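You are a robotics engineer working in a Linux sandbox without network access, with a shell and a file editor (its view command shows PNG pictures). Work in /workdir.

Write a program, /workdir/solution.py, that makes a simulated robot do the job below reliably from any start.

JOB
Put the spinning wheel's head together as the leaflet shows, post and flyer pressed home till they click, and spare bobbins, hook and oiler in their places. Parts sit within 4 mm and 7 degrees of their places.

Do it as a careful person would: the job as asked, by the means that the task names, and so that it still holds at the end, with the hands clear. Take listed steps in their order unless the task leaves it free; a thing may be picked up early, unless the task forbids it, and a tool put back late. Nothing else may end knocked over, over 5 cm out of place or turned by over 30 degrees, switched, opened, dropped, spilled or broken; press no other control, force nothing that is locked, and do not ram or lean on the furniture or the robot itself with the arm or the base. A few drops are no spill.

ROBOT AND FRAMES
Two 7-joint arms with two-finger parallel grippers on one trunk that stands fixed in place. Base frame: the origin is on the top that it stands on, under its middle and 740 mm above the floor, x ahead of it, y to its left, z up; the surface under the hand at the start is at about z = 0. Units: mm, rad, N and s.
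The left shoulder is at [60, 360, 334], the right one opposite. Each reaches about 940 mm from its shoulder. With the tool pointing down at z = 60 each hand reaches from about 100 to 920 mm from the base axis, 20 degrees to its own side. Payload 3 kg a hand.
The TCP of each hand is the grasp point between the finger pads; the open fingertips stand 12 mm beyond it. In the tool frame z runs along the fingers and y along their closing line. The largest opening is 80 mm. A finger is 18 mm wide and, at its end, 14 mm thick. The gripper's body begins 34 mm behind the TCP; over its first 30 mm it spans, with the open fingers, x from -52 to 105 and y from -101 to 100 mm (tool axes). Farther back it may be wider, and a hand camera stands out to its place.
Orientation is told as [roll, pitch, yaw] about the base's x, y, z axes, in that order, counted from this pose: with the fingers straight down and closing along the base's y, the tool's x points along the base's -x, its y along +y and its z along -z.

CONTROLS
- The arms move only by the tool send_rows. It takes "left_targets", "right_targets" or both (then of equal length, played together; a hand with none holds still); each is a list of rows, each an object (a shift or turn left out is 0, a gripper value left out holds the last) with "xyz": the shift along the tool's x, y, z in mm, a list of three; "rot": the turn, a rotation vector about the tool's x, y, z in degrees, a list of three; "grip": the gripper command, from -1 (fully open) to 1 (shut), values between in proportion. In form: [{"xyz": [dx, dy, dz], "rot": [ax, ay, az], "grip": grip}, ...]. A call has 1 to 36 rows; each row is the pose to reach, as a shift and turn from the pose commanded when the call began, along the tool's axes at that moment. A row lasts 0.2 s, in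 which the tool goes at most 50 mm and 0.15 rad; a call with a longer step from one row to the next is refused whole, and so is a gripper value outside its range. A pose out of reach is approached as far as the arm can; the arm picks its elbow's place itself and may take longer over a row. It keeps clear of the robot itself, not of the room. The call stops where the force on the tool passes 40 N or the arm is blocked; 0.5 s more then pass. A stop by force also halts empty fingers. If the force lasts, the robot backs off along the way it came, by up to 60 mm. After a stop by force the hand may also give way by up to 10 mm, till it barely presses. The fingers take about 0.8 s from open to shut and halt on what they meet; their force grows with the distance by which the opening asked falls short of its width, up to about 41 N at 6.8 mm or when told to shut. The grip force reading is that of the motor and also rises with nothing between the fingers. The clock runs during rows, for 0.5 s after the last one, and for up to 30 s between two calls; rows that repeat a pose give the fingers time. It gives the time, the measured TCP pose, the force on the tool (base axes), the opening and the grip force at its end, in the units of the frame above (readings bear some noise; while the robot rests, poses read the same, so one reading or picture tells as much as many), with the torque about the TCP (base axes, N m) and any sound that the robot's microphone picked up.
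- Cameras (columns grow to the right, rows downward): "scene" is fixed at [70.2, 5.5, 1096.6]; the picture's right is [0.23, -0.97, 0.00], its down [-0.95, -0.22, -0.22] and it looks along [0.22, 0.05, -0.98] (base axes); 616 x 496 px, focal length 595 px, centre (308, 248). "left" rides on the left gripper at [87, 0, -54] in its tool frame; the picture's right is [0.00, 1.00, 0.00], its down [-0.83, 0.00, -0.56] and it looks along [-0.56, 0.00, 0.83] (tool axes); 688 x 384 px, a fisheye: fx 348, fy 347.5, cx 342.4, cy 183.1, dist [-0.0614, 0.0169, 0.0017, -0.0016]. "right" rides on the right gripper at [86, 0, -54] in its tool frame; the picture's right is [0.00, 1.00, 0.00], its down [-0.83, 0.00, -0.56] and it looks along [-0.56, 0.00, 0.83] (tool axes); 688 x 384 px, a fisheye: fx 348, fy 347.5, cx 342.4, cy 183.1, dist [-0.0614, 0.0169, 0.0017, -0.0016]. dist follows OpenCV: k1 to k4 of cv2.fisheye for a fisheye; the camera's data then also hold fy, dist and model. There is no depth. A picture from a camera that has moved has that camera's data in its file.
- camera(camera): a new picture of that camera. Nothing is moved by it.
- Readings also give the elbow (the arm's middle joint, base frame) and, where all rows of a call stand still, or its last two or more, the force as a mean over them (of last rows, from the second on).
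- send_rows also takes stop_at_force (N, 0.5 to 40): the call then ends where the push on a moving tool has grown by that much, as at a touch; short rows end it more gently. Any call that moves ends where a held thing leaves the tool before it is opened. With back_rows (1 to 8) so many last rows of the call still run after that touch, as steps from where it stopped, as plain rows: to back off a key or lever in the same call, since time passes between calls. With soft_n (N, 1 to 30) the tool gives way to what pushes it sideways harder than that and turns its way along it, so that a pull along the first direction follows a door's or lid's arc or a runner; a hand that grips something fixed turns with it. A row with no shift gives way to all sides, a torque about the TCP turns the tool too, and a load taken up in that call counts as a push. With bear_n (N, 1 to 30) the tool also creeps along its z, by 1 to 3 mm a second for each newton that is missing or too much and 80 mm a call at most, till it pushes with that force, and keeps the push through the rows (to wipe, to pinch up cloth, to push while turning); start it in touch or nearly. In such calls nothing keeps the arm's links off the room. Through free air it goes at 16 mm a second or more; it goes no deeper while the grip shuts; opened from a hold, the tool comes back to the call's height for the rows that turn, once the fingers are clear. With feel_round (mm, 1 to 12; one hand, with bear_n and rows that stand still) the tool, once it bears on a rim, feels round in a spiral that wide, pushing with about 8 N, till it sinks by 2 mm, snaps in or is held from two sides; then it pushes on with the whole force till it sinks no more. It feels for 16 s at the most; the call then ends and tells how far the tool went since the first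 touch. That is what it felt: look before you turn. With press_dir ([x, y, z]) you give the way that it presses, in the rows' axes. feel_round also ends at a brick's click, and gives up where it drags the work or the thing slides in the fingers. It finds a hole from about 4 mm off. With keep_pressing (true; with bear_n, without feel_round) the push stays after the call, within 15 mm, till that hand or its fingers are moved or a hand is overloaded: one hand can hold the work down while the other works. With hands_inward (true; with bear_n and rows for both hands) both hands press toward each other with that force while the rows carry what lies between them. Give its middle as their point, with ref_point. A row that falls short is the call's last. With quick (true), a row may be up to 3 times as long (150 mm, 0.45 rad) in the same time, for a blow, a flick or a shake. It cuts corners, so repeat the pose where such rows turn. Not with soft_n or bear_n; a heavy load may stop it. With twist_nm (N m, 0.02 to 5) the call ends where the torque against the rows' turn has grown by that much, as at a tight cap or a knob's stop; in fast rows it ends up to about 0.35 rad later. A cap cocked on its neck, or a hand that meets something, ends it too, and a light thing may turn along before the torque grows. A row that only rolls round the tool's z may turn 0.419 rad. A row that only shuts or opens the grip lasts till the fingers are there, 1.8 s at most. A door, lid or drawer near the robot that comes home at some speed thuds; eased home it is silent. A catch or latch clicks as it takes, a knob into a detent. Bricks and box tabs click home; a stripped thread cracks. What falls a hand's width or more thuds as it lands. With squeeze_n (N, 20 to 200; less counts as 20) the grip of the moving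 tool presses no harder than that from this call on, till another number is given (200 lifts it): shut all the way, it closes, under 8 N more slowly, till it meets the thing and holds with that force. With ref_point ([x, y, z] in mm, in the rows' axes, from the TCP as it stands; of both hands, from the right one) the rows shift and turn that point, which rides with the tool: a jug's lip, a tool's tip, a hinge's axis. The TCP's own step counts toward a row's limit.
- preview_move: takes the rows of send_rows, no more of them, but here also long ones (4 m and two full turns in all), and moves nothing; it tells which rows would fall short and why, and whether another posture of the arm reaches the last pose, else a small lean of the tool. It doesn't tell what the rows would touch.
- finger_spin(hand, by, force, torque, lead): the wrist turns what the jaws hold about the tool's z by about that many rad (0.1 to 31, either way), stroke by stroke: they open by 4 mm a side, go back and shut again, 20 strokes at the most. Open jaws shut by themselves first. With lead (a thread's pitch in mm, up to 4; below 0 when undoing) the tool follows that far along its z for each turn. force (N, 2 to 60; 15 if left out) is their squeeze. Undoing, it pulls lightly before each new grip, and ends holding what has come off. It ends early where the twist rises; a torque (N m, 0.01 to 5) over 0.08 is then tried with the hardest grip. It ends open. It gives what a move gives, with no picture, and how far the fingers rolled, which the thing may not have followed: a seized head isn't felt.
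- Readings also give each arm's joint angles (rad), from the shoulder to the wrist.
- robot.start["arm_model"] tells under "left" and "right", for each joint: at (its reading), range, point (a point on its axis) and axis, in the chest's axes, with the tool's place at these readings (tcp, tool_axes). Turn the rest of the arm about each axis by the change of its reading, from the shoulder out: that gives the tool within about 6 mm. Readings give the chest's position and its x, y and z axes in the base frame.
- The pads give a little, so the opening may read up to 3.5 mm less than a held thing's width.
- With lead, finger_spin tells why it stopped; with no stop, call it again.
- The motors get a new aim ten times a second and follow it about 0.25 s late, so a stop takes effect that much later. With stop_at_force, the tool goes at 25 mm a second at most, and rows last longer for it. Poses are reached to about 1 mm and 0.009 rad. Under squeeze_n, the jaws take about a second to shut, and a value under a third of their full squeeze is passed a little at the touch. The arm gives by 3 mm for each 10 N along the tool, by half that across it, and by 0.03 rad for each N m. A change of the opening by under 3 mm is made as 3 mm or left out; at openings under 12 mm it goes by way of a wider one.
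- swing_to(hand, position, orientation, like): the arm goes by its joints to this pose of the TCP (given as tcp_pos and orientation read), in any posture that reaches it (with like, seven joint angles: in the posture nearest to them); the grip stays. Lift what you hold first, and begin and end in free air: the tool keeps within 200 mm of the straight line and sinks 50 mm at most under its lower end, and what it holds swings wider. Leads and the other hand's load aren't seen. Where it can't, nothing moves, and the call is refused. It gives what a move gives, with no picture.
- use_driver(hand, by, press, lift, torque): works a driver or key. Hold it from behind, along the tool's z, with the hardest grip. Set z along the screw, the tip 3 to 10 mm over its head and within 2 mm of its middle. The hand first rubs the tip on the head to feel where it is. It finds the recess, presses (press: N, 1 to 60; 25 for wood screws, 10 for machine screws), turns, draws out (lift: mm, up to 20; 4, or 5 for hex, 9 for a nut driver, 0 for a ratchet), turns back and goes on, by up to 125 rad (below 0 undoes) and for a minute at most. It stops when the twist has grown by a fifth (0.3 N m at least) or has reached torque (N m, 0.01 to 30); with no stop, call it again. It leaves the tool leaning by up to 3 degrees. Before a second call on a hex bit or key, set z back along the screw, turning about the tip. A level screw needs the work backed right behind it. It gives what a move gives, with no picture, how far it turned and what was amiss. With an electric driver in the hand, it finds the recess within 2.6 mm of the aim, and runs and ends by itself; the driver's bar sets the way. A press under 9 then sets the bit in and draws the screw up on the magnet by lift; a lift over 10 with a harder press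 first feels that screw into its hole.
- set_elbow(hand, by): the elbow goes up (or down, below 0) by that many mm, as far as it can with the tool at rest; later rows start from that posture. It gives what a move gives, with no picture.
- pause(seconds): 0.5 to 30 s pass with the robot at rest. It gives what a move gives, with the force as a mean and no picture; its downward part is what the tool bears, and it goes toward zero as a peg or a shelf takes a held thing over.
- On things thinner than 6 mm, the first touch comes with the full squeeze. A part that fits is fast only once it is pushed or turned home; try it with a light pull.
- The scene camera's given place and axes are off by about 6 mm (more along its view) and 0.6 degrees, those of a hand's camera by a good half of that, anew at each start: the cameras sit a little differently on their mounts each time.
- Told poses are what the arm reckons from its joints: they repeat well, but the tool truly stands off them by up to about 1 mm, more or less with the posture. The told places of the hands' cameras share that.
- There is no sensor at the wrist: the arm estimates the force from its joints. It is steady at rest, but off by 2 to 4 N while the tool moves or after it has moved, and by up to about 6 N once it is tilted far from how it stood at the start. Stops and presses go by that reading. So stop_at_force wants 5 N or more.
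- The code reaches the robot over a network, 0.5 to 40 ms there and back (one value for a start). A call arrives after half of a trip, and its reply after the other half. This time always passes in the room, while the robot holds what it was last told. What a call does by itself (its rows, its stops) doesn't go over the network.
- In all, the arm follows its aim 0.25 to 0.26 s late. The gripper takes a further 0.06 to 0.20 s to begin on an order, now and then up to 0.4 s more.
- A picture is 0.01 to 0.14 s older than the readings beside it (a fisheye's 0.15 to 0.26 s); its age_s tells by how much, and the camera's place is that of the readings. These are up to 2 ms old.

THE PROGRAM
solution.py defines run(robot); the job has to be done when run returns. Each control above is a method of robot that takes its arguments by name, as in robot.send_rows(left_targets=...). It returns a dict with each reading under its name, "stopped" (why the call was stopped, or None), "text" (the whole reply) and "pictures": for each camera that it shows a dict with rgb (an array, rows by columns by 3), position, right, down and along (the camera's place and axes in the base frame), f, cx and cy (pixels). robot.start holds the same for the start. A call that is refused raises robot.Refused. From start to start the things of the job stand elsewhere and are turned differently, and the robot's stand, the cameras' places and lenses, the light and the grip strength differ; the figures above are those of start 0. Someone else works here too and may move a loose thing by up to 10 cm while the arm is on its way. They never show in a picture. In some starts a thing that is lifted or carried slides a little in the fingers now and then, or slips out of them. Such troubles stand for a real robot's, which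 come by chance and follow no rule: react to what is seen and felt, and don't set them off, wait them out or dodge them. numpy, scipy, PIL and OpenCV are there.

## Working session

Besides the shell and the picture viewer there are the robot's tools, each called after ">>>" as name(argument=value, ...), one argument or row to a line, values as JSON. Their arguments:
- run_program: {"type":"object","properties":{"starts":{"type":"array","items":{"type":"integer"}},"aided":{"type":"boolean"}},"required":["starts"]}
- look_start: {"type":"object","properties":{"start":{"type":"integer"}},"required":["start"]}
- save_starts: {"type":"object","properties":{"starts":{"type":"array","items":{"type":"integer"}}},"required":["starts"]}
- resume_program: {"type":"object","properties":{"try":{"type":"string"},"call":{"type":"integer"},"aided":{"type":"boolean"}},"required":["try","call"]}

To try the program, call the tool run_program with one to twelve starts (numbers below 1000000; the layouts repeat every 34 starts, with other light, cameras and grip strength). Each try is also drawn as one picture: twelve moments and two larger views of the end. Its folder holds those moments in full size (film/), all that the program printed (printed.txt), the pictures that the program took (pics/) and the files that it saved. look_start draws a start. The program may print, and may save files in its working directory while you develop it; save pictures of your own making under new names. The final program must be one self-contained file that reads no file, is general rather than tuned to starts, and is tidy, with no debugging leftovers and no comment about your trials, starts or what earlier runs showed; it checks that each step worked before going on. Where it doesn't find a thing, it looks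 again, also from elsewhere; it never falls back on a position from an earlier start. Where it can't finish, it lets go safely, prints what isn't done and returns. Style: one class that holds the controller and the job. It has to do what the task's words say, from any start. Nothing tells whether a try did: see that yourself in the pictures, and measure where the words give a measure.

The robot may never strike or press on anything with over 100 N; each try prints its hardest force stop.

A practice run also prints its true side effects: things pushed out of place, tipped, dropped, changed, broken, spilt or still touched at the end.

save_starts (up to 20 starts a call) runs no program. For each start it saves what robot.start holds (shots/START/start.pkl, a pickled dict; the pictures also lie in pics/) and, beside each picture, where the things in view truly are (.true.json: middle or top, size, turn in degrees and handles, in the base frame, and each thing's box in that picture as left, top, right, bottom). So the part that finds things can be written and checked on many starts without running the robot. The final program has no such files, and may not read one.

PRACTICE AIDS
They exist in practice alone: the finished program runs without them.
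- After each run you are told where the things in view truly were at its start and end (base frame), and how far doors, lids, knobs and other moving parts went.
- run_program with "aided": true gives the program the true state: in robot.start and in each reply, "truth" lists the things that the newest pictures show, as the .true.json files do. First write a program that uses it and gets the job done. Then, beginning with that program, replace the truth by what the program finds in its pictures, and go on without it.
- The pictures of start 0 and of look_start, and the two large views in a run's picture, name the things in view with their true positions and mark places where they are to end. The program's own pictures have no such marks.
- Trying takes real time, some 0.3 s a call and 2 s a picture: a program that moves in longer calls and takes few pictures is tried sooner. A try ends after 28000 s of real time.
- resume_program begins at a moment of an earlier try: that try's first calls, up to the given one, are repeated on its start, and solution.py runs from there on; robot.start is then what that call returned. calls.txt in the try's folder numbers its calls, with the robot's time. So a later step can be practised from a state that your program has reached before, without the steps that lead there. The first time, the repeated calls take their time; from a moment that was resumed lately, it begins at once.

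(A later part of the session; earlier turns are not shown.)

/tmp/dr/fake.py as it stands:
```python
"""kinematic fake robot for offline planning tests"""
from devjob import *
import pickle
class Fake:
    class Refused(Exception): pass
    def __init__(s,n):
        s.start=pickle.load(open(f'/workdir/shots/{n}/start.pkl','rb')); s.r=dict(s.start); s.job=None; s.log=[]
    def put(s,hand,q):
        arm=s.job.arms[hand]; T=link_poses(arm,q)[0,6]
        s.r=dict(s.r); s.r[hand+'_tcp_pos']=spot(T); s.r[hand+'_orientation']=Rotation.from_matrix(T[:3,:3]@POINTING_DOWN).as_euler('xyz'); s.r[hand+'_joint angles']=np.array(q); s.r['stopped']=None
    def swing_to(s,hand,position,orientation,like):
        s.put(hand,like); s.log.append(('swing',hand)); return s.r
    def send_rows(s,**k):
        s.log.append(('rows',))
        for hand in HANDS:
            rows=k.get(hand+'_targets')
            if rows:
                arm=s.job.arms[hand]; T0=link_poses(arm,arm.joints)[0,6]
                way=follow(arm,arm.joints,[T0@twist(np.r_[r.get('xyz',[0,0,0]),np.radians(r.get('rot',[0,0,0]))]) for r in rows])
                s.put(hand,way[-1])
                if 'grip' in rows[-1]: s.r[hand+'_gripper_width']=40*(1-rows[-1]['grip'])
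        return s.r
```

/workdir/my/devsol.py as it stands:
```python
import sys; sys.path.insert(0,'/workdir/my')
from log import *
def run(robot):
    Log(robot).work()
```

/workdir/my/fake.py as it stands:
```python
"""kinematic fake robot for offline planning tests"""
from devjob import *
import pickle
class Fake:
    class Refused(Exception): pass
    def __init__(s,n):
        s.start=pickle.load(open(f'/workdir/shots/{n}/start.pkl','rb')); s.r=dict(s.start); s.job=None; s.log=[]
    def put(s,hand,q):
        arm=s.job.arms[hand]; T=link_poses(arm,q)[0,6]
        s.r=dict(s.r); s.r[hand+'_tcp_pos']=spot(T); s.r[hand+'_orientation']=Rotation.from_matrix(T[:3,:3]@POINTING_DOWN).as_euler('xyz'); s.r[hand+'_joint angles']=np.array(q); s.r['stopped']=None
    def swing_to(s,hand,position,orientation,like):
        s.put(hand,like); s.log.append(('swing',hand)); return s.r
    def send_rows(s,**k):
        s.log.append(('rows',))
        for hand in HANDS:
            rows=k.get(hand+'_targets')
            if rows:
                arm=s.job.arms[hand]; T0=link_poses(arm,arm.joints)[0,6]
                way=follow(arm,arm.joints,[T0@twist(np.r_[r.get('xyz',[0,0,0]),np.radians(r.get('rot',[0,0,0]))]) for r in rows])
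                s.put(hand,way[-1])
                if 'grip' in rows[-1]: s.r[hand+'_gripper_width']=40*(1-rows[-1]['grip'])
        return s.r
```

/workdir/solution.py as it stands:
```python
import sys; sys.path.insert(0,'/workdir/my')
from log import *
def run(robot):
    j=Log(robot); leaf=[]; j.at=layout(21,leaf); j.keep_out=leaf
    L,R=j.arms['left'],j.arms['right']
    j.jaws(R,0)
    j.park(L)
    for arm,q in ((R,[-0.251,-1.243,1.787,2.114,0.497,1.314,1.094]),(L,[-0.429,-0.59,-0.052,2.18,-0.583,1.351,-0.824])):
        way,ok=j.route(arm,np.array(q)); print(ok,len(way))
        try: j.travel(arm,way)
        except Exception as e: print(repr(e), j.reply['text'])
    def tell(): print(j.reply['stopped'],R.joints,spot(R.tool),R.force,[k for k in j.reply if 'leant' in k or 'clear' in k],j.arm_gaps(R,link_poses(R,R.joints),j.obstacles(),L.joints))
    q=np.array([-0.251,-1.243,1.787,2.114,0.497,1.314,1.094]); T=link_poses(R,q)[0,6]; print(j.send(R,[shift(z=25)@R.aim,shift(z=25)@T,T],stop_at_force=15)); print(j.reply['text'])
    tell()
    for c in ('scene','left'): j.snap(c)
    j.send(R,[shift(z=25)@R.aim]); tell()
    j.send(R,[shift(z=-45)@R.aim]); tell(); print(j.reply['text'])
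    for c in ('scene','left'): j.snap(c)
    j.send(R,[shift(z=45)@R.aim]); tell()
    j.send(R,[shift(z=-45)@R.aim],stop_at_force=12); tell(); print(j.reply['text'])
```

```bash
cd /workdir/my; export OMP_NUM_THREADS=1 OPENBLAS_NUM_THREADS=1; nohup python3 dry.py 13,21,$(seq -s, 1 2 11),15,17,19,$(seq -s, 23 2 33) > o1.txt 2>&1 & nohup python3 dry.py $(seq -s, 0 2 32) > o2.txt 2>&1 & sleep 570; cat o1.txt o2.txt | cut -c1-170
```

```text
== 13
 118 342 >>> The head is put together.
    13 {'swing': 126, 'rows': 161, 'snap': 55} cpu 118
== 21
 185 99 >>> Setback with the washer: there is no clear way there.
 198 99 >>> Setback with the washer: there is no clear way there.
 291 385 >>> The head is put together.
    21 {'swing': 168, 'rows': 161, 'snap': 56} cpu 172
== 1
 339 313 >>> The head is put together.
    1 {'swing': 121, 'rows': 142, 'snap': 50} cpu 48
== 3
 352 69 >>> Setback with the washer: there is no clear way there.
 391 287 >>> The head is put together.
    3 {'swing': 100, 'rows': 136, 'snap': 51} cpu 52
== 5
 434 311 >>> The head is put together.
    5 {'swing': 121, 'rows': 140, 'snap': 50} cpu 43
/workdir/my/sol.py:1134: UserWarning: Gimbal lock detected. Setting third angle to zero since it is not possible to uniquely determine all angles.
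  if not self.swing(arm, joints):
/workdir/my/devjob.py:35: UserWarning: Gimbal lock detected. Setting third angle to zero since it is not possible to uniquely determine all angles.
  r=getattr(s.r,n)(**k)
== 7
 499 321 >>> The head is put together.
    7 {'swing': 126, 'rows': 144, 'snap': 51} cpu 65
== 9
 555 308 >>> The head is put together.
    9 {'swing': 118, 'rows': 140, 'snap': 50} cpu 56
== 0
  52 284 >>> The head is put together.
    0 {'snap': 49, 'rows': 132, 'swing': 103} cpu 51
== 2
 123 313 >>> The head is put together.
    2 {'snap': 51, 'rows': 147, 'swing': 115} cpu 71
== 4
 220 292 >>> The head is put together.
    4 {'snap': 53, 'rows': 154, 'swing': 85} cpu 97
== 6
 255 307 >>> The head is put together.
    6 {'snap': 49, 'rows': 134, 'swing': 124} cpu 36
== 8
 287 281 >>> The head is put together.
    8 {'snap': 49, 'rows': 133, 'swing': 99} cpu 32
== 10
 321 108 >>> Setback with the empty bobbin: there is no clear way there.
 330 122 >>> Setback with the empty bobbin: there is no clear way there.
 453 324 >>> The head is put together.
    10 {'snap': 55, 'rows': 146, 'swing': 123} cpu 166
== 12
 491 294 >>> The head is put together.
    12 {'snap': 51, 'rows': 142, 'swing': 101} cpu 37
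== 14
 557 310 >>> The head is put together.
    14 {'snap': 50, 'rows': 141, 'swing': 119} cpu 66
```

```bash
cd /workdir/my; grep -E "DRAG|BETTER|>>>|LOCATE" ../runs/028_start127/log.txt | cut -c1-200; tail -5 ../runs/028_start127/printed.txt | cut -c1-600; sleep 500; cat o1.txt o2.txt | grep -v -E "Gimbal|  if not|  r=|together" | tail -n +16 | cut -c1-170
```

```text
  100 #38 v13  LOCATE post
  136 #41 v14  LOCATE knob
  164 #44 v15  LOCATE oiler
  219 #62 v18   >>> Setback with the post: the post slipped out of the fingers.
  219 #62 v18   LOCATE post
  372 #133 v31    LOCATE base
  412 #150 v34   >>> Setback with the spindle: the base had moved.
  441 #161 v36   >>> Setback with the spindle: the spindle has shifted in the fingers.
  801 #295 v55   >>> Setback with the flyer: it found no way there; nothing moved.
  808 #300 v55   >>> Setback with the flyer: it found no way there; nothing moved.
 1228 #485 v84  >>> The head is put together.
801 Setback with the flyer: it found no way there; nothing moved.
808 Setback with the flyer: it found no way there; nothing moved.
1228 The head is put together.
SCORE ['spin (-1.8 0.0 -2.0)', 'wash (0.4 -0.1 -2.0)', 'empt (0.4 0.6 -3.0)', 'flye (-0.5 0.9 -3.0)'] base moved 100 t 1235
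real 3836 cpu 445 {'swing_to': (230, 971), 'camera': (87, 191), 'send_rows': (172, 849)}
== 9
    9 {'swing': 118, 'rows': 140, 'snap': 50} cpu 56
== 11
    11 {'swing': 120, 'rows': 140, 'snap': 50} cpu 43
== 15
 603 0 >>> Setback with the post: no hand can take the post.
    15 {'swing': 122, 'rows': 150, 'snap': 52} cpu 73
== 17
    17 {'swing': 126, 'rows': 162, 'snap': 55} cpu 118
== 19
    19 {'swing': 106, 'rows': 153, 'snap': 53} cpu 73
== 23
    23 {'swing': 107, 'rows': 140, 'snap': 50} cpu 44
== 25
    25 {'swing': 129, 'rows': 142, 'snap': 51} cpu 97
== 27
1033 53 >>> Setback with the spindle: there is no clear way there.
1036 53 >>> Setback with the spindle: there is no clear way there.
== 0
    0 {'snap': 49, 'rows': 132, 'swing': 103} cpu 51
== 2
    2 {'snap': 51, 'rows': 147, 'swing': 115} cpu 71
== 4
    4 {'snap': 53, 'rows': 154, 'swing': 85} cpu 97
== 6
    6 {'snap': 49, 'rows': 134, 'swing': 124} cpu 36
== 8
    8 {'snap': 49, 'rows': 133, 'swing': 99} cpu 32
== 10
 321 108 >>> Setback with the empty bobbin: there is no clear way there.
 330 122 >>> Setback with the empty bobbin: there is no clear way there.
    10 {'snap': 55, 'rows': 146, 'swing': 123} cpu 166
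== 12
    12 {'snap': 51, 'rows': 142, 'swing': 101} cpu 37
== 14
    14 {'snap': 50, 'rows': 141, 'swing': 119} cpu 66
== 16
    16 {'snap': 49, 'rows': 133, 'swing': 110} cpu 59
== 18
    18 {'snap': 51, 'rows': 145, 'swing': 96} cpu 52
== 20
    20 {'snap': 49, 'rows': 133, 'swing': 78} cpu 32
== 22
    22 {'snap': 53, 'rows': 154, 'swing': 145} cpu 131
== 24
    24 {'snap': 52, 'rows': 149, 'swing': 113} cpu 81
== 26
    26 {'snap': 54, 'rows': 163, 'swing': 122} cpu 71
```

```bash
cd /workdir/my; for i in $(seq 56); do pgrep -f dry.py >/dev/null || break; sleep 10; done; cat o1.txt | sed -n '/== 27/,$p' | cut -c1-170; cat o2.txt | sed -n '/== 28/,$p' | cut -c1-170
```

```text
== 27
1033 53 >>> Setback with the spindle: there is no clear way there.
1036 53 >>> Setback with the spindle: there is no clear way there.
1101 336 >>> The head is put together.
    27 {'swing': 129, 'rows': 153, 'snap': 54} cpu 97
== 29
1169 306 >>> The head is put together.
    29 {'swing': 105, 'rows': 149, 'snap': 52} cpu 68
== 31
1228 336 >>> The head is put together.
    31 {'swing': 144, 'rows': 142, 'snap': 50} cpu 60
== 33
1328 329 >>> The head is put together.
    33 {'swing': 129, 'rows': 148, 'snap': 52} cpu 99
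== 28
1097 377 >>> The head is put together.
    28 {'snap': 56, 'rows': 169, 'swing': 152} cpu 115
== 30
1194 333 >>> The head is put together.
    30 {'snap': 52, 'rows': 147, 'swing': 134} cpu 97
== 32
1264 310 >>> The head is put together.
    32 {'snap': 52, 'rows': 152, 'swing': 106} cpu 70
```

```bash
cd /workdir; cp my/devsol.py solution.py; free -m
```

```text
               total        used        free      shared  buff/cache   available
Mem:            3984         324        3430          13         453        3659
Swap:              0           0           0
```

>>> run_program(
  starts=[145,149,191,154,148,158],
  aided=true,
)

```text
start 145: the program ran to its end; ended at 794 s after 411 calls; force stops 1, the hardest at 40 N; side effects: none; picture: runs/033_start145/film.png
truly, at the start (base frame, mm): spinning head base middle [302.0, -226.0, 15.0], turned -2.0 degrees; whorl spindle middle [210.0, 121.0, 47.0], turned 24.0 degrees; leather washer middle [275.0, -394.0, 25.0], turned -178.0 degrees; empty bobbin middle [279.0, -492.0, 46.0], turned -178.0 degrees; tension knob middle [155.0, -86.0, 20.0], turned -18.0 degrees; blue threading hook middle [221.0, 224.0, 61.0], turned -54.0 degrees; yellow oiler middle [473.0, 87.0, 40.0], turned 156.0 degrees; steel bobbin pin middle [371.0, 148.0, 65.0], turned -54.0 degrees; red wool bobbin middle [349.0, -547.0, 63.0], turned -88.0 degrees; steel bobbin pin middle [326.0, 208.0, 65.0], turned -54.0 degrees; green wool bobbin middle [424.0, -544.0, 63.0], turned -88.0 degrees; bearing post middle [537.0, 142.0, 76.0], turned -64.0 degrees; wooden flyer middle [371.0, -439.0, 38.0], turned 89.0 degrees; spinning head leaflet middle [628.0, -123.0, 133.0], turned -90.0 degrees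; bobbin board middle [344.0, -477.0, 18.0], turned -88.0 degrees; red chime candle middle [359.0, -710.0, 51.0], turned -90.0 degrees
truly, at the end (base frame, mm): spinning head base middle [335.0, -198.0, 15.0], turned -22.0 degrees; whorl spindle middle [301.0, -228.0, 124.0], turned -113.0 degrees; leather washer middle [283.0, -220.0, 124.0], turned -113.0 degrees; empty bobbin middle [325.0, -237.0, 123.0], turned -113.0 degrees; tension knob middle [264.0, -212.0, 160.0], turned 79.0 degrees; blue threading hook middle [296.0, -133.0, 61.0], turned 23.0 degrees; yellow oiler middle [246.0, -113.0, 46.0], turned 147.0 degrees; steel bobbin pin middle [449.0, -197.0, 65.0], turned 38.0 degrees; red wool bobbin middle [376.0, -165.0, 73.0], turned 8.0 degrees; steel bobbin pin middle [375.0, -165.0, 65.0], turned -8.0 degrees; green wool bobbin middle [449.0, -197.0, 73.0], turned -38.0 degrees; bearing post middle [264.0, -212.0, 82.0], turned 158.0 degrees; wooden flyer middle [348.0, -247.0, 123.0], turned 163.0 degrees; spinning head leaflet middle [628.0, -123.0, 133.0], turned -90.0 degrees; bobbin board middle [344.0, -477.0, 18.0], turned -88.0 degrees
788 The head is put together.
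SCORE ['spin (-3.3 -0.6 -2.0)', 'wash (-0.5 0.1 -2.0)', 'empt (-0.2 0.1 -3.0)', 'flye (-1.6 -0.6 -3.0)'] base moved 43 t 794
real 1295 cpu 194 {'swing_to': (174, 443), 'camera': (72, 111), 'send_rows': (165, 403)}

start 149: the program ran to its end; ended at 1239 s after 592 calls; force stops 1, the hardest at 40 N; side effects: none; picture: runs/033_start149/film.png
truly, at the start (base frame, mm): spinning head base middle [256.0, -108.0, 15.0], turned -83.0 degrees; whorl spindle middle [188.0, 222.0, 47.0], turned 2.0 degrees; leather washer middle [259.0, -339.0, 25.0], turned -180.0 degrees; empty bobbin middle [261.0, -437.0, 46.0], turned -180.0 degrees; tension knob middle [418.0, 104.0, 20.0], turned -63.0 degrees; blue threading hook middle [237.0, 313.0, 61.0], turned -76.0 degrees; yellow oiler middle [516.0, 210.0, 40.0], turned 17.0 degrees; steel bobbin pin middle [347.0, 186.0, 65.0], turned -76.0 degrees; red wool bobbin middle [329.0, -494.0, 63.0], turned -90.0 degrees; steel bobbin pin middle [328.0, 258.0, 65.0], turned -76.0 degrees; green wool bobbin middle [404.0, -494.0, 63.0], turned -90.0 degrees; bearing post middle [394.0, -18.0, 18.0], turned -91.0 degrees; wooden flyer middle [354.0, -387.0, 38.0], turned 87.0 degrees; spinning head leaflet middle [557.0, -112.0, 133.0], turned -91.0 degrees; bobbin board middle [326.0, -424.0, 18.0], turned -90.0 degrees
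truly, at the end (base frame, mm): spinning head base middle [265.0, -156.0, 15.0], turned -77.0 degrees; whorl spindle middle [222.0, -148.0, 124.0], turned -169.0 degrees; leather washer middle [217.0, -127.0, 124.0], turned 12.0 degrees; empty bobbin middle [227.0, -171.0, 123.0], turned -169.0 degrees; tension knob middle [213.0, -107.0, 160.0], turned -20.0 degrees; blue threading hook middle [296.0, -87.0, 61.0], turned -32.0 degrees; yellow oiler middle [284.0, -34.0, 46.0], turned -45.0 degrees; steel bobbin pin middle [331.0, -249.0, 65.0], turned -18.0 degrees; red wool bobbin middle [315.0, -171.0, 73.0], turned -3.0 degrees; steel bobbin pin middle [314.0, -171.0, 65.0], turned -2.0 degrees; green wool bobbin middle [331.0, -250.0, 73.0], turned -32.0 degrees; bearing post middle [213.0, -106.0, 82.0], turned -77.0 degrees; wooden flyer middle [233.0, -197.0, 123.0], turned 82.0 degrees; spinning head leaflet middle [557.0, -112.0, 133.0], turned -91.0 degrees; bobbin board middle [327.0, -424.0, 18.0], turned -90.0 degrees
270 Setback with the post: the post had moved.
409 Setback with the spindle: the spindle did not find its way in.
LEANT the left wrist leant on something, up to 36 N  428
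LEANT the left wrist leant on something, up to 29 N  429
LEANT the left wrist leant on something, up to 30 N  435
484 Setback with the spindle: the spindle did not find its way in.
553 Setback with the spindle: the spindle had moved.
707 Setback with the washer: the washer had moved.
795 Setback with the empty bobbin: the left arm was stopped on its way.
1234 The head is put together.
SCORE ['spin (-0.5 -0.1 -2.0)', 'wash (0.4 -0.2 -2.0)', 'empt (0.6 -0.4 -3.0)', 'flye (0.8 -0.4 -3.0)'] base moved 49 t 1239
real 2187 cpu 399 {'swing_to': (247, 799), 'camera': (125, 200), 'send_rows': (220, 648)}

start 191: the program ran to its end; ended at 1178 s after 551 calls; force stops 0; side effects: none; picture: runs/033_start191/film.png
truly, at the start (base frame, mm): spinning head base middle [229.0, 105.0, 15.0], turned 1.0 degrees; whorl spindle middle [248.0, 328.0, 47.0], turned -11.0 degrees; leather washer middle [244.0, -175.0, 25.0], turned 172.0 degrees; empty bobbin middle [232.0, -272.0, 46.0], turned 172.0 degrees; tension knob middle [451.0, 82.0, 20.0], turned 87.0 degrees; blue threading hook middle [316.0, 406.0, 61.0], turned -88.0 degrees; yellow oiler middle [278.0, 505.0, 40.0], turned 35.0 degrees; steel bobbin pin middle [395.0, 258.0, 65.0], turned -88.0 degrees; red wool bobbin middle [292.0, -338.0, 63.0], turned -98.0 degrees; steel bobbin pin middle [393.0, 333.0, 65.0], turned -88.0 degrees; green wool bobbin middle [366.0, -348.0, 63.0], turned -98.0 degrees; bearing post middle [212.0, 489.0, 18.0], turned -8.0 degrees; wooden flyer middle [331.0, -235.0, 38.0], turned 79.0 degrees; spinning head leaflet middle [598.0, 12.0, 133.0], turned -85.0 degrees; spindle parts board middle [315.0, 331.0, 25.0], turned -88.0 degrees; bobbin board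 middle [299.0, -268.0, 18.0], turned -98.0 degrees
truly, at the end (base frame, mm): spinning head base middle [274.0, 104.0, 15.0], turned -9.0 degrees; whorl spindle middle [249.0, 67.0, 124.0], turned 86.0 degrees; empty bobbin middle [273.0, 63.0, 123.0], turned 83.0 degrees; tension knob middle [208.0, 74.0, 160.0], turned -12.0 degrees; blue threading hook middle [222.0, 157.0, 61.0], turned 81.0 degrees; yellow oiler middle [167.0, 166.0, 46.0], turned -171.0 degrees; steel bobbin pin middle [385.0, 132.0, 65.0], turned -99.0 degrees; red wool bobbin middle [305.0, 146.0, 73.0], turned -54.0 degrees; steel bobbin pin middle [305.0, 145.0, 65.0], turned -113.0 degrees; green wool bobbin middle [385.0, 132.0, 73.0], turned 156.0 degrees; bearing post middle [208.0, 74.0, 82.0], turned -9.0 degrees; wooden flyer middle [298.0, 59.0, 123.0], turned 139.0 degrees; spinning head leaflet middle [598.0, 12.0, 133.0], turned -85.0 degrees; spindle parts board middle [315.0, 331.0, 25.0], turned -88.0 degrees; blue chime base middle [314.0, -850.0, 19.0], turned -90.0 degrees; brass candle cup middle [279.0, -690.0, 28.0], turned -90.0 degrees
591 Setback with the empty bobbin: there is no clear way there.
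863 Setback with the inner pin: the left arm cannot swing there.
871 Setback with the inner pin: the left arm cannot swing there.
1172 The head is put together.
SCORE ['spin (-1.9 -0.5 -2.0)', 'wash (0.4 -0.6 -2.0)', 'empt (-0.1 -0.7 -3.0)', 'flye (-1.3 -0.7 -3.0)'] base moved 44 t 1178
real 2026 cpu 338 {'swing_to': (280, 851), 'camera': (90, 152), 'send_rows': (181, 539)}

start 154: the program ran to its end; ended at 829 s after 427 calls; force stops 0; side effects: none; picture: runs/033_start154/film.png
truly, at the start (base frame, mm): spinning head base middle [296.0, 240.0, 15.0], turned -77.0 degrees; whorl spindle middle [247.0, 535.0, 47.0], turned -14.0 degrees; leather washer middle [198.0, 11.0, 25.0], turned 168.0 degrees; empty bobbin middle [179.0, -85.0, 46.0], turned 168.0 degrees; tension knob middle [56.0, 531.0, 20.0], turned 61.0 degrees; blue threading hook middle [320.0, 609.0, 61.0], turned -92.0 degrees; yellow oiler middle [434.0, 709.0, 40.0], turned 23.0 degrees; steel bobbin pin middle [390.0, 457.0, 65.0], turned -92.0 degrees; red wool bobbin middle [234.0, -155.0, 63.0], turned -102.0 degrees; steel bobbin pin middle [392.0, 532.0, 65.0], turned -92.0 degrees; green wool bobbin middle [307.0, -171.0, 63.0], turned -102.0 degrees; bearing post middle [528.0, 563.0, 18.0], turned 97.0 degrees; wooden flyer middle [281.0, -56.0, 38.0], turned 76.0 degrees; spinning head leaflet middle [587.0, 204.0, 133.0], turned -91.0 degrees; spindle parts board middle [315.0, 534.0, 25.0], turned -92.0 degrees; bobbin board middle [246.0, -86.0, 18.0], turned -102.0 degrees
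truly, at the end (base frame, mm): spinning head base middle [297.0, 233.0, 15.0], turned -76.0 degrees; whorl spindle middle [254.0, 242.0, 124.0], turned -167.0 degrees; leather washer middle [249.0, 262.0, 124.0], turned -168.0 degrees; empty bobbin middle [259.0, 218.0, 123.0], turned -170.0 degrees; tension knob middle [245.0, 282.0, 160.0], turned -63.0 degrees; blue threading hook middle [327.0, 302.0, 61.0], turned -76.0 degrees; yellow oiler middle [315.0, 355.0, 46.0], turned 48.0 degrees; steel bobbin pin middle [366.0, 141.0, 65.0], turned -152.0 degrees; red wool bobbin middle [347.0, 218.0, 73.0], turned -106.0 degrees; steel bobbin pin middle [347.0, 218.0, 65.0], turned -121.0 degrees; green wool bobbin middle [366.0, 140.0, 73.0], turned -152.0 degrees; bearing post middle [245.0, 282.0, 82.0], turned -77.0 degrees; wooden flyer middle [265.0, 193.0, 123.0], turned 21.0 degrees; spinning head leaflet middle [587.0, 204.0, 133.0], turned -91.0 degrees; steel bell bracket middle [259.0, -850.0, 39.0], turned -90.0 degrees; brass vane wheel middle [374.0, -970.0, 65.0], turned -90.0 degrees
823 The head is put together.
SCORE ['spin (-2.1 0.5 -2.0)', 'wash (-0.3 0.4 -2.0)', 'empt (-0.1 -0.5 -3.0)', 'flye (-0.9 -0.7 -3.0)'] base moved 7 t 829
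real 1351 cpu 208 {'swing_to': (160, 429), 'camera': (82, 127), 'send_rows': (185, 452)}

start 148: the program ran to its end; ended at 863 s after 422 calls; force stops 1, the hardest at 40 N; side effects: none; picture: runs/033_start148/film.png
truly, at the start (base frame, mm): spinning head base middle [276.0, 253.0, 15.0], turned -80.0 degrees; whorl spindle middle [264.0, 544.0, 47.0], turned -12.0 degrees; leather washer middle [188.0, 37.0, 25.0], turned -175.0 degrees; empty bobbin middle [199.0, -60.0, 46.0], turned -175.0 degrees; tension knob middle [204.0, 506.0, 20.0], turned -176.0 degrees; blue threading hook middle [334.0, 620.0, 61.0], turned -90.0 degrees; yellow oiler middle [116.0, 639.0, 40.0], turned 63.0 degrees; steel bobbin pin middle [409.0, 470.0, 65.0], turned -90.0 degrees; red wool bobbin middle [272.0, -111.0, 63.0], turned -85.0 degrees; steel bobbin pin middle [409.0, 545.0, 65.0], turned -90.0 degrees; green wool bobbin middle [347.0, -104.0, 63.0], turned -85.0 degrees; bearing post middle [195.0, 709.0, 18.0], turned 14.0 degrees; wooden flyer middle [287.0, -2.0, 38.0], turned 92.0 degrees; spinning head leaflet middle [589.0, 224.0, 133.0], turned -85.0 degrees; spindle parts board middle [331.0, 545.0, 25.0], turned -90.0 degrees; bobbin board middle [263.0, -41.0, 18.0], turned -85.0 degrees
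truly, at the end (base frame, mm): spinning head base middle [286.0, 203.0, 15.0], turned -78.0 degrees; whorl spindle middle [243.0, 213.0, 124.0], turned -168.0 degrees; leather washer middle [239.0, 233.0, 124.0], turned 120.0 degrees; empty bobbin middle [248.0, 189.0, 123.0], turned 118.0 degrees; tension knob middle [234.0, 253.0, 160.0], turned 91.0 degrees; blue threading hook middle [317.0, 271.0, 61.0], turned -63.0 degrees; yellow oiler middle [306.0, 325.0, 46.0], turned 29.0 degrees; steel bobbin pin middle [353.0, 110.0, 65.0], turned -137.0 degrees; red wool bobbin middle [336.0, 188.0, 73.0], turned -107.0 degrees; steel bobbin pin middle [336.0, 188.0, 65.0], turned -123.0 degrees; green wool bobbin middle [353.0, 110.0, 73.0], turned -153.0 degrees; bearing post middle [234.0, 253.0, 82.0], turned -78.0 degrees; wooden flyer middle [254.0, 164.0, 123.0], turned 137.0 degrees; spinning head leaflet middle [589.0, 224.0, 133.0], turned -85.0 degrees; steel bell bracket middle [259.0, -850.0, 39.0], turned -90.0 degrees; brass vane wheel middle [374.0, -970.0, 65.0], turned -90.0 degrees
Traceback (most recent call last):
  File "/workdir/my/sol.py", line 2214, in see_to
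    self.assemble(name)
    ~~~~~~~~~~~~~^^^^^^
  File "/workdir/my/sol.py", line 2186, in assemble
    self.confirm(name, arm)
    ~~~~~~~~~~~~^^^^^^^^^^^
  File "/workdir/my/sol.py", line 2155, in confirm
    self.locate(name)
    ~~~~~~~~~~~^^^^^^
  File "/workdir/my/log.py", line 99, in f
    try: return getattr(super(Log,s),name)(*a,**k)
                ~~~~~~~~~~~~~~~~~~~~~~~~~~^^^^^^^^
  File "/workdir/my/sol.py", line 1576, in locate
    expected += [(self.place_of(name) @ short_of(name, mm), True) for mm in range(0, PARTS[name].entry if name in ON_AXLE else 1, 10)]
                                                                            ~~~~~^^^^^^^^^^^^^^^^^^^^^^^^^^^^^^^^^^^^^^^^^^^^^^^^^^^^
TypeError: 'float' object cannot be interpreted as an integer
294 Setback with the spindle: 'float' object cannot be interpreted as an integer.
314 Setback with the spindle: the fingers met something on their way to the whorl.
414 Setback with the washer: the washer had moved.
858 The head is put together.
SCORE ['spin (-1.7 0.0 -2.0)', 'wash (0.4 0.3 -2.0)', 'empt (0.3 -0.1 -3.0)', 'flye (-0.5 0.6 -3.0)'] base moved 52 t 863
real 1381 cpu 245 {'swing_to': (168, 456), 'camera': (87, 137), 'send_rows': (167, 412)}

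start 158: the program ran to its end; ended at 1195 s after 575 calls; force stops 0; side effects: none; picture: runs/033_start158/film.png
truly, at the start (base frame, mm): spinning head base middle [317.0, -149.0, 15.0], turned 91.0 degrees; whorl spindle middle [243.0, 129.0, 47.0], turned -11.0 degrees; leather washer middle [299.0, -387.0, 25.0], turned 179.0 degrees; empty bobbin middle [299.0, -484.0, 46.0], turned 179.0 degrees; tension knob middle [471.0, 253.0, 20.0], turned 94.0 degrees; blue threading hook middle [312.0, 205.0, 61.0], turned -89.0 degrees; yellow oiler middle [132.0, 204.0, 40.0], turned -15.0 degrees; steel bobbin pin middle [389.0, 56.0, 65.0], turned -89.0 degrees; red wool bobbin middle [366.0, -543.0, 63.0], turned -91.0 degrees; steel bobbin pin middle [388.0, 131.0, 65.0], turned -89.0 degrees; green wool bobbin middle [441.0, -544.0, 63.0], turned -91.0 degrees; bearing post middle [141.0, -118.0, 18.0], turned 46.0 degrees; wooden flyer middle [393.0, -436.0, 38.0], turned 86.0 degrees; spinning head leaflet middle [597.0, -194.0, 133.0], turned -91.0 degrees; bobbin board middle [365.0, -473.0, 18.0], turned -91.0 degrees; red chime candle middle [359.0, -710.0, 51.0], turned -90.0 degrees
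truly, at the end (base frame, mm): spinning head base middle [317.0, -116.0, 15.0], turned 93.0 degrees; whorl spindle middle [358.0, -133.0, 124.0], turned -176.0 degrees; leather washer middle [359.0, -153.0, 124.0], turned -82.0 degrees; empty bobbin middle [356.0, -108.0, 123.0], turned 1.0 degrees; tension knob middle [360.0, -174.0, 160.0], turned -53.0 degrees; blue threading hook middle [275.0, -179.0, 61.0], turned 155.0 degrees; yellow oiler middle [278.0, -233.0, 46.0], turned -40.0 degrees; steel bobbin pin middle [266.0, -14.0, 65.0], turned -147.0 degrees; red wool bobbin middle [271.0, -94.0, 73.0], turned 177.0 degrees; steel bobbin pin middle [270.0, -94.0, 65.0], turned -71.0 degrees; green wool bobbin middle [265.0, -14.0, 73.0], turned 44.0 degrees; bearing post middle [360.0, -174.0, 82.0], turned 93.0 degrees; wooden flyer middle [355.0, -83.0, 123.0], turned -88.0 degrees; spinning head leaflet middle [597.0, -194.0, 133.0], turned -91.0 degrees; spindle parts board middle [309.0, 139.0, 25.0], turned -88.0 degrees; bobbin board middle [365.0, -473.0, 18.0], turned -91.0 degrees
333 Setback with the spindle: the spindle stuck on its way in.
368 Setback with the spindle: the base had moved.
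705 Setback with the flyer: the flyer had moved.
930 Setback with the red bobbin: the red bobbin slipped out of the fingers.
1090 Setback with the hook: the hook stuck on its way in.
1105 Setback with the hook: the hook stuck on its way in.
1154 Setback with the hook: the hook has shifted in the fingers.
1190 The head is put together.
SCORE ['spin (-2.1 -0.1 -2.0)', 'wash (0.4 -0.0 -2.0)', 'empt (0.4 0.6 -3.0)', 'flye (-1.0 0.3 -3.0)'] base moved 33 t 1195
real 2171 cpu 386 {'swing_to': (246, 807), 'camera': (112, 177), 'send_rows': (217, 681)}
```

```bash
cd /workdir; grep -B9 -A6 -E "passed|40 N|over 40|blocked" runs/033_start145/log.txt | cut -c1-260 | head -60; echo; grep -E "^ *[0-9]+ #[0-9]+ v[0-9]+ +!" runs/033_start145/log.txt | grep -v "as much as was asked" | cut -c1-260
```

```text
  143 #46 v17  SEE_TO post
  143 #46 v17   TAKE post left hold 91 False (0.0 0.0 110.0) (0.0 0.3 -1.0) 36 0.0
  151 #50 v18   fit post (0.5 0.5 -0.4 -0.6 0.4 0.6) sup 0.64 n 552 err(1.1 0.5 -0.9) tilt 0
  158 #54 v18   took w 35.9 (0.5 0.0 0.4 0.0 0.0 0.0)
  158 #54 v18   PUT left
  162 #56 v18    OBSERVE
  165 #60 v20    aim post True W grip (0.2 0.5 -1.0 -0.2 0.0 0.4) sup 0.70 n 921 base 0 (1.6 -0.6 0.0) sup 0.80 n 358 err(1.0 -1.6 0.6) tilt 1 err(1.5 -0.6 0.0) tilt 0 dyaw -0.0
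  170 #62 v20    enter 1 True F (-0.5 1.8 -1.0)
  172 #63 v20    PRESS_HOME left (-0.0 0.0 -1.0)
  178 #70 v20        ! stopped in row 2 (left hand): the force on the tool passed its limit at 40 N (the readings are from after the stop); the commanded pose is now the mea snap F (-0.8 7.7 5.5) (-1.6 0.4 -6.1)
  179 #71 v20    let go post F (0.6 2.3 -5.8) w 35.9 rel (0.0 -2.2 -1.4)
  182 #74 v21   refit base True (-0.3 0.3 0.0) sup 0.60 n 1000* (-0.3 0.3 0.0) sup 0.59 n 999 err(1.2 -0.4 0.1) tilt 0 dyaw -0.0
  182 #74 v21   fit post (0.1 0.0 0.0 0.7 0.0 -0.0) sup 0.66 n 523 err(0.9 -0.8 0.7) tilt 0
  182 #74 v21   in_place post True
  182 #74 v21  SEE_TO spindle
  182 #74 v21   MAKE_WAY spindle

  178 #70 v20        ! stopped in row 2 (left hand): the force on the tool passed its limit at 40 N (the readings are from after the stop); the commanded pose is now the mea snap F (-0.8 7.7 5.5) (-1.6 0.4 -6.1)
  512 #253 v46        ! None snap F (-14.4 7.7 -2.1) (12.1 -4.5 -0.4)
```

```bash
cd /workdir; awk '$1>=235 && $1<=800' runs/033_start149/log.txt | grep -v -E "SEE_TO|took" | cut -c1-250 | sed 's/the force on the tool changed by as much as was asked; the commanded pose now lies on the row.s line, as far along as th/touch/' | head -150
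```

```text
  242 #81 v24    find post 4 0.26 raised (250.2 -149.3 53.6) err(-0.0 -1.6 0.1) tilt 0 0.17 0.17 0.15 14s
  262 #83 v25    find post 1 0.34 raised (249.3 -148.3 50.8) err(-1.1 -0.7 -2.7) tilt 0  3s
  270 #85 v26    find post 2 0.33 raised (249.2 -149.3 52.4) err(-1.4 -1.5 -1.1) tilt 0  6s
  270 #85 v26   >>> Setback with the post: the post had moved.
  270 #85 v26   TAKE post left hold 1 False (0.0 0.0 110.0) (-0.3 0.0 -1.0) 40 0.0
  294 #88 v27   fit post (2.0 0.4 -0.2 -0.2 -0.3 0.5) sup 0.54 n 582 err(0.3 -0.9 -1.3) tilt 0
  300 #92 v27   PUT left
  302 #93 v27    OBSERVE
  308 #97 v29    aim post True W grip (0.0 0.5 -0.8 -0.3 -0.0 -0.0) sup 0.49 n 1047 base 0 (0.7 -0.3 0.1) sup 0.70 n 423 err(-0.9 -0.8 -0.8) tilt 0 err(-0.1 -0.5 0.1) tilt 0 dyaw 0.3
  317 #99 v29    enter 1 True F (0.6 -1.1 -2.6)
  319 #100 v29       ! stopped in row 6 (left hand): touch  F (0.8 -0.3 0.4) (1.3 -1.3 0.0)
  319 #100 v29    PRESS_HOME left (-0.0 0.0 -1.0)
  324 #105 v29        ! None snap F (-2.0 2.3 12.5) (1.5 -1.3 -0.1)
  326 #107 v29    let go post F (0.2 -0.9 -4.7) w 40.0 rel (-0.6 0.7 -1.2)
  328 #110 v30   refit base True (-0.9 1.4 -0.1) sup 0.52 n 1354* (-1.0 1.4 -0.1) sup 0.53 n 1352 err(-1.0 -1.1 -0.2) tilt 0 dyaw 0.2
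  328 #110 v30   fit post (-0.2 0.1 -1.6 -0.1 0.5 -0.0) sup 0.48 n 551 err(-0.1 -0.8 -1.3) tilt 0
  328 #110 v30   in_place post True
  328 #110 v30   TAKE spindle right hold 18 False (0.0 0.0 75.0) (-1.0 0.0 0.3) 8 94
  344 #118 v31   refit spindle board True (0.9 1.3 0.0) sup 0.69 n 2092* (1.0 1.3 0.0) sup 0.69 n 2089 err(0.0 -0.3 -0.3) tilt 0 dyaw 0.1
  344 #118 v31   fit spindle (0.0 -0.2 -0.1 0.1 0.0 0.3) sup 0.72 n 602 err(0.0 0.4 -0.5) tilt 90
  351 #122 v31   PUT right
  355 #124 v31    OBSERVE
  369 #131 v33    aim spindle True W grip (-1.0 1.0 3.4 -0.0 0.3 -0.3) sup 0.48 n 748 base 0 (-0.1 0.9 0.2) sup 0.52 n 296 err(-2.5 0.4 -3.5) tilt 90 err(-0.7 0.1 -0.0) tilt 0 dyaw 0.5
  379 #135 v35    refit base True (-0.2 -0.5 0.1) sup 0.26 n 1471 (0.8 -5.9 0.3) sup 0.70 n 1400* err(-0.9 0.1 -0.2) tilt 0 dyaw -0.2
  380 #136 v35    enter 1 False F (0.4 1.0 -1.3)
  380 #138 v37    aim spindle True W grip (-0.4 -0.2 0.7 -0.0 -1.6 0.2) sup 0.47 n 731 base 0 (0.0 -0.3 -0.2) sup 0.57 n 689 err(-1.5 0.3 -3.7) tilt 90 err(-0.6 -0.0 -0.4) tilt 0 dyaw -0.0
  388 #140 v37       ! stopped in row 5 (right hand): the force on the tool changed by as much as was asked; the commanded pose now lies on the row's line, as far along as t  F (-2.2 -1.4 -1.7) (-0.4 -0.2 -1.5)
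  389 #141 v37    enter 1 False F (0.6 2.8 -0.6)
  389 #143 v39    aim spindle True W grip (-0.1 -0.0 -0.1 0.0 -0.2 -0.0) sup 0.51 n 726 base 0 (0.1 -0.9 -0.1) sup 0.54 n 689 err(-2.1 1.2 -3.6) tilt 88 err(-0.4 1.2 -0.5) tilt 0 dyaw 0.2
  398 #147 v41    refit base True (-0.4 -0.3 0.1) sup 0.21 n 1477 (0.6 -6.3 0.6) sup 0.66 n 1405* err(-0.8 0.9 -0.2) tilt 0 dyaw -0.3
  399 #148 v41    enter 1 False F (1.6 -0.9 1.6)
  399 #150 v43    aim spindle True W grip (0.0 -0.0 0.3 -0.0 0.5 0.1) sup 0.53 n 727 base 0 (0.2 -0.7 -0.1) sup 0.61 n 680 err(-1.5 0.6 -3.9) tilt 88 err(-0.2 0.6 -0.4) tilt 0 dyaw 0.1
  408 #154 v45    refit base True (-0.5 -0.4 0.2) sup 0.22 n 1460 (0.5 -6.0 0.4) sup 0.71 n 1402* err(-0.7 0.6 -0.1) tilt 0 dyaw 0.5
  409 #155 v45    enter 1 False F (1.7 0.8 0.1)
  409 #155 v45   >>> Setback with the spindle: the spindle did not find its way in.
  410 #156 v45   PUT right
  411 #157 v45    OBSERVE
  428 #164 v45        ! stopped (left hand): the arm was blocked; the commanded pose is now the measured one  F (4.2 -1.3 -1.7) (1.1 0.7 -0.2)
  428 #164 v45        LEANT the left wrist leant on something, up to 36 N  [[-0.394, -0.012, -1.251, 2.655, 1.401, 0.553, 0.752], [0.414, 0.26, 0.803, 2.398, -0.113, 0.923, -0.452]]
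  429 #165 v45        ! stopped (left hand): the arm was blocked; the commanded pose is now the measured one  F (-1.8 -1.8 -2.2) (2.5 1.6 -1.0)
  429 #165 v45        LEANT the left wrist leant on something, up to 29 N  [[-0.382, -0.023, -1.237, 2.658, 1.389, 0.559, 0.761], [0.414, 0.26, 0.803, 2.398, -0.113, 0.923, -0.452]]
  429 #166 v45        LEANT the left wrist leant on something, up to 30 N  [[-0.26, -0.552, -1.101, 2.717, 0.272, 1.117, 0.223], [0.414, 0.26, 0.803, 2.398, -0.113, 0.923, -0.452]]
  444 #173 v47    aim spindle True W grip (-0.2 0.1 0.8 0.0 0.7 -0.1) sup 0.51 n 748 base 0 (0.1 -0.5 0.1) sup 0.54 n 276 err(-2.2 0.2 -5.2) tilt 89 err(-0.3 0.3 -0.0) tilt 0 dyaw 0.8
  453 #175 v47       ! stopped in row 7 (right hand): the force on the tool changed by as much as was asked; the commanded pose now lies on the row's line, as far along as t  F (0.0 -0.7 -2.4) (0.6 3.1 0.0)
  454 #176 v47    enter 1 False F (-1.2 0.2 0.3)
  454 #178 v49    refit base True (-0.3 -0.6 0.1) sup 0.22 n 1529 (0.8 -5.8 0.4) sup 0.66 n 1496* err(-0.5 0.6 -0.2) tilt 0 dyaw 0.1
  454 #178 v49    aim spindle True W grip (0.1 -0.0 -0.5 -0.0 -0.9 0.1) sup 0.57 n 725 base 0 (0.4 -6.3 -0.4) sup 0.56 n 674 err(-1.8 1.0 -3.7) tilt 89 err(-0.3 0.5 -0.5) tilt 0 dyaw 0.2
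  462 #182 v51    refit base True (-0.2 -0.2 -0.0) sup 0.23 n 1461 (1.0 -6.4 0.3) sup 0.68 n 1399* err(-1.3 1.1 -0.2) tilt 0 dyaw -0.5
  464 #183 v51    enter 1 False F (0.7 -1.9 -0.7)
  464 #185 v53    aim spindle True W grip (-0.3 0.0 0.0 -0.0 0.3 0.0) sup 0.57 n 718 base 0 (0.8 -0.6 -0.1) sup 0.58 n 674 err(-1.9 0.9 -3.9) tilt 87 err(-0.2 0.8 -0.3) tilt 0 dyaw -0.2
  473 #189 v55    refit base True (-0.4 -0.1 0.1) sup 0.22 n 1465 (0.9 -6.6 0.6) sup 0.71 n 1370* err(-1.4 1.2 -0.1) tilt 0 dyaw 0.3
  474 #190 v55    enter 1 False F (-1.4 -0.9 0.2)
  474 #192 v57    aim spindle True W grip (0.2 -0.0 -0.5 -0.0 -0.5 0.0) sup 0.53 n 714 base 3 (0.8 -0.5 -0.1) sup 0.52 n 669 err(-2.3 0.7 -3.2) tilt 87 err(-0.3 1.0 -0.3) tilt 0 dyaw 0.6
  483 #196 v59    refit base True (-0.3 -0.2 -0.0) sup 0.16 n 1439 (0.7 -6.5 0.5) sup 0.72 n 1351* err(-0.7 0.5 -0.2) tilt 0 dyaw 0.1
  484 #197 v59    enter 1 False F (0.7 2.3 -1.3)
  484 #197 v59   >>> Setback with the spindle: the spindle did not find its way in.
  485 #198 v59   LAY_ASIDE left
  485 #198 v59   LAY_ASIDE right
  485 #198 v59    DETOUR spindle
  485 #198 v59    DETOUR spindle
  485 #198 v59    DETOUR spindle
  485 #198 v59    SET_DOWN right (516.8 -584.5 33.8)
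  526 #204 v59     let go spindle F (1.5 1.9 0.1) w 7.2 rel (96.3 195.3 554.9)
  530 #207 v60     fit spindle (-0.7 2.7 -0.1 -0.0 0.0 -0.2) sup 0.24 n 621 err(2.9 -1.6 0.2) tilt 99
  530 #207 v60     LOCATE spindle
  536 #210 v61      find spindle 1 0.51  (510.1 -578.0 26.8) err(-0.9 0.5 0.2) tilt 99 0.27 0.24 0.19 7s
  546 #212 v62      find spindle 1 0.31  (511.4 -579.0 26.8) err(0.6 -0.7 0.2) tilt 99 0.14 2s
  553 #214 v63      find spindle 2 0.39  (511.7 -578.7 26.8) err(0.9 -0.2 0.2) tilt 99 0.20 3s
  553 #214 v63   >>> Setback with the spindle: the spindle had moved.
  553 #214 v63   TAKE spindle right hold 10 False (0.0 0.0 45.0) (-1.0 0.0 0.3) 8 64
  563 #217 v64   fit spindle (0.2 0.1 -0.0 -0.2 0.1 0.3) sup 0.68 n 629 err(0.8 0.0 0.0) tilt 99
  569 #221 v64   PUT right
  582 #227 v64    OBSERVE
  592 #231 v66    aim spindle True W grip (-1.8 0.8 1.1 -0.0 0.0 0.1) sup 0.65 n 828 base 0 (-0.6 -0.3 0.2) sup 0.52 n 333 err(-1.7 0.3 -0.2) tilt 90 err(-1.0 0.4 -0.1) tilt 0 dyaw 0.3
  599 #235 v68    refit base True (0.3 -0.3 0.0) sup 0.59 n 1328* (0.5 -0.3 0.0) sup 0.58 n 1328 err(-0.7 0.1 -0.1) tilt 0 dyaw 0.3
  599 #235 v68    enter 1 True F (-1.2 1.3 -0.4)
  604 #236 v68    let go spindle F (-0.7 2.0 -5.0) w 7.2 rel (0.7 -1.0 -63.9)
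  606 #239 v69   refit base True (-1.0 -0.2 0.2) sup 0.71 n 1240* (-1.1 -0.2 0.1) sup 0.71 n 1238 err(-1.7 -0.1 0.2) tilt 0 dyaw 0.5
  606 #239 v69   fit spindle (0.3 0.3 1.4 0.0 -0.2 0.0) sup 0.57 n 455 err(-0.7 -1.0 1.1) tilt 89
  606 #239 v69   in_place spindle True
  606 #239 v69   BACK_SPINDLE
  617 #243 v69    REFUSED left [1.049, -0.543, 1.302, 1.737, -0.841, 1.232, -0.412] [0.865, -1.105, 0.626, 1.993, -0.106, 1.202, -1.512] [0.489, 0.222, 0.436, 2.316, 0.187, 1.401, -1.042] [279. 281. 281. 280. 263. 250. 255.] [ 40.  40.  40.   7. -16.
  618 #245 v69      refused half
  618 #246 v69   DRAG spindle spindle (207.3 -84.6 126.2)
  627 #251 v69    REFUSED left [1.229, -0.574, 0.915, 1.833, -0.773, 1.377, -0.777] [1.544, -1.114, 0.899, 2.091, -1.598, 1.736, -0.704] [-0.019, -0.475, -1.192, 2.051, -0.476, 1.389, -0.817] [298. 351. 404. 458. 518. 532. 534.] [ 8. 15. 32. 40. 40. 
  632 #254 v69    REFUSED left [2.044, -0.66, 0.824, 2.121, -2.037, 2.232, -0.813] [1.546, -0.605, 0.532, 2.032, -1.311, 1.896, -0.668] [-0.023, -0.476, -1.189, 2.054, -0.48, 1.389, -0.817] [505. 510. 513. 458. 409. 369. 339.] [ 40.  40.  40.  40.  2
  633 #256 v69      refused half
  634 #257 v69      refused half
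  643 #263 v70    refit base True (-0.5 -0.2 -0.2) sup 0.63 n 1268* (-0.5 -0.2 -0.3) sup 0.63 n 1268 err(-2.2 -0.2 -0.4) tilt 0 dyaw 0.3
  653 #268 v70   spindle out 0.0 err(12.2 -62.1 0.7) tilt 89
  653 #268 v70   MAKE_WAY washer
  653 #268 v70    DETOUR washer
  653 #268 v70    DETOUR washer
  653 #268 v70    TAKE washer left hold 4 False (18.5 0.0 0.0) (-1.0 -0.0 -0.0) 5 35
  677 #271 v71    refit bobbin board True (-1.8 -1.6 0.0) sup 0.48 n 2743 (-1.9 -2.0 -0.3) sup 0.60 n 2736* err(-1.4 -1.7 0.5) tilt 0 dyaw 0.0
  677 #271 v71    fit washer (0.0 0.0 -0.1 0.1 0.0 0.2) sup 0.95 n 121 err(-1.1 -1.8 0.4) tilt 90
  685 #275 v71    SET_DOWN left (540.0 280.0 21.0)
  694 #280 v71     let go washer F (-0.2 -1.1 -0.5) w 4.8 rel (105.4 402.1 -323.1)
  696 #283 v72     fit washer (-0.5 1.0 -0.0 -0.0 -0.0 -0.0) sup 0.02 n 217 err(-37.5 -25.0 -0.0) tilt 90
  696 #283 v72     LOCATE washer
  698 #285 v73      find washer 1 0.40  (576.8 304.6 14.0) err(-0.2 -1.4 -0.0) tilt 90 0.17 0.13 2s
  702 #287 v74      find washer 1 0.35  (577.8 304.0 14.0) err(0.8 -2.0 -0.0) tilt 90 0.32 0s
  707 #289 v75      find washer 2 0.46  (577.6 305.1 14.0) err(0.6 -0.9 -0.0) tilt 90 0.46 0s
  707 #289 v75   >>> Setback with the washer: the washer had moved.
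  707 #289 v75   TAKE washer left hold 2 False (9.7 0.0 6.6) (-1.0 0.0 -0.3) 28 5
  717 #292 v76   fit washer (-0.5 0.3 -0.0 0.1 0.1 0.1) sup 0.74 n 223 err(0.0 -0.6 -0.0) tilt 90
  723 #296 v76   PUT left
  732 #299 v76    OBSERVE
  734 #302 v78    aim washer True W grip (-1.0 0.4 0.2 -0.1 2.5 -0.0) sup 0.76 n 371 base 0 (0.3 0.0 0.4) sup 0.51 n 221 err(-2.0 0.0 0.4) tilt 90 err(-0.9 0.9 0.1) tilt 0 dyaw 0.4
  734 #302 v78    BACK_SPINDLE
  745 #305 v78     REFUSED right [-0.049, -0.761, 0.764, 2.025, 0.475, 2.573, -0.393] [0.923, -0.071, 0.389, 2.41, 0.201, 2.929, -0.546] [0.38, 1.269, 1.121, 1.344, -0.333, 1.433, -3.231] [110. 110. 110.  84.  66.  83.  89.] [40. 40. 40. 40. 40. 32. 
  746 #307 v78       refused half
  747 #308 v78       refused half
  756 #314 v78     spindle out 0.0 err(-1.6 -0.0 0.1) tilt 89
  756 #316 v80    aim washer True  grip (0.2 0.0 -0.1 0.0 -0.0 0.0) sup 0.76 n 395 base 0 (0.1 -0.2 -0.1) sup 0.77 n 537 err(-2.0 0.7 0.5) tilt 90 err(-0.9 0.7 -0.0) tilt 0 dyaw 0.4
  763 #320 v82    refit base True (0.4 -0.4 -0.1) sup 0.67 n 2008* (0.5 -0.6 -0.2) sup 0.66 n 2011 err(-0.5 0.3 0.1) tilt 0 dyaw 0.3
  763 #320 v82    enter 1 True F (-0.2 -0.1 0.8)
  771 #322 v82    let go washer F (1.2 -0.6 -1.9) w 26.8 rel (0.4 0.9 5.0)
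  773 #325 v83   refit base True (-0.6 0.8 0.2) sup 0.62 n 1201* (-0.6 0.9 0.2) sup 0.63 n 1200 err(-1.1 1.1 0.1) tilt 0 dyaw 0.4
  773 #325 v83   fit washer (0.5 0.5 1.7 0.1 0.1 -0.0) sup 0.72 n 196 err(-0.8 -0.4 1.6) tilt 90
  773 #325 v83   in_place washer True
  773 #325 v83   TAKE empty bobbin right hold 2 False (0.0 0.0 -8.0) (-1.0 0.0 -0.3) 20.6 0.0
  786 #330 v83   REFUSED left [0.297, -0.641, 0.115, 1.438, -0.311, 1.278, -1.827] [0.343, -1.34, -0.297, 1.359, -0.236, 1.282, -1.392] [1.018, 0.649, 0.394, 1.925, -0.407, 2.093, -0.798] [46. 46. 47. 47. 47. 48. 48.] [40. 40. 40. 40. 40. 40. 40.]
  794 #334 v83      ! stopped (left hand): the force on the tool passed its limit at 40 N (the readings are from after the stop); the commanded pose is now the measured one  F (0.7 -1.4 2.2) (-1.1 1.7 0.7)
  795 #335 v83   >>> Setback with the empty bobbin: the left arm was stopped on its way.
  795 #335 v83   TAKE empty bobbin right hold 2 False (0.0 0.0 -8.0) (-1.0 0.0 -0.3) 20.6 0.0
```

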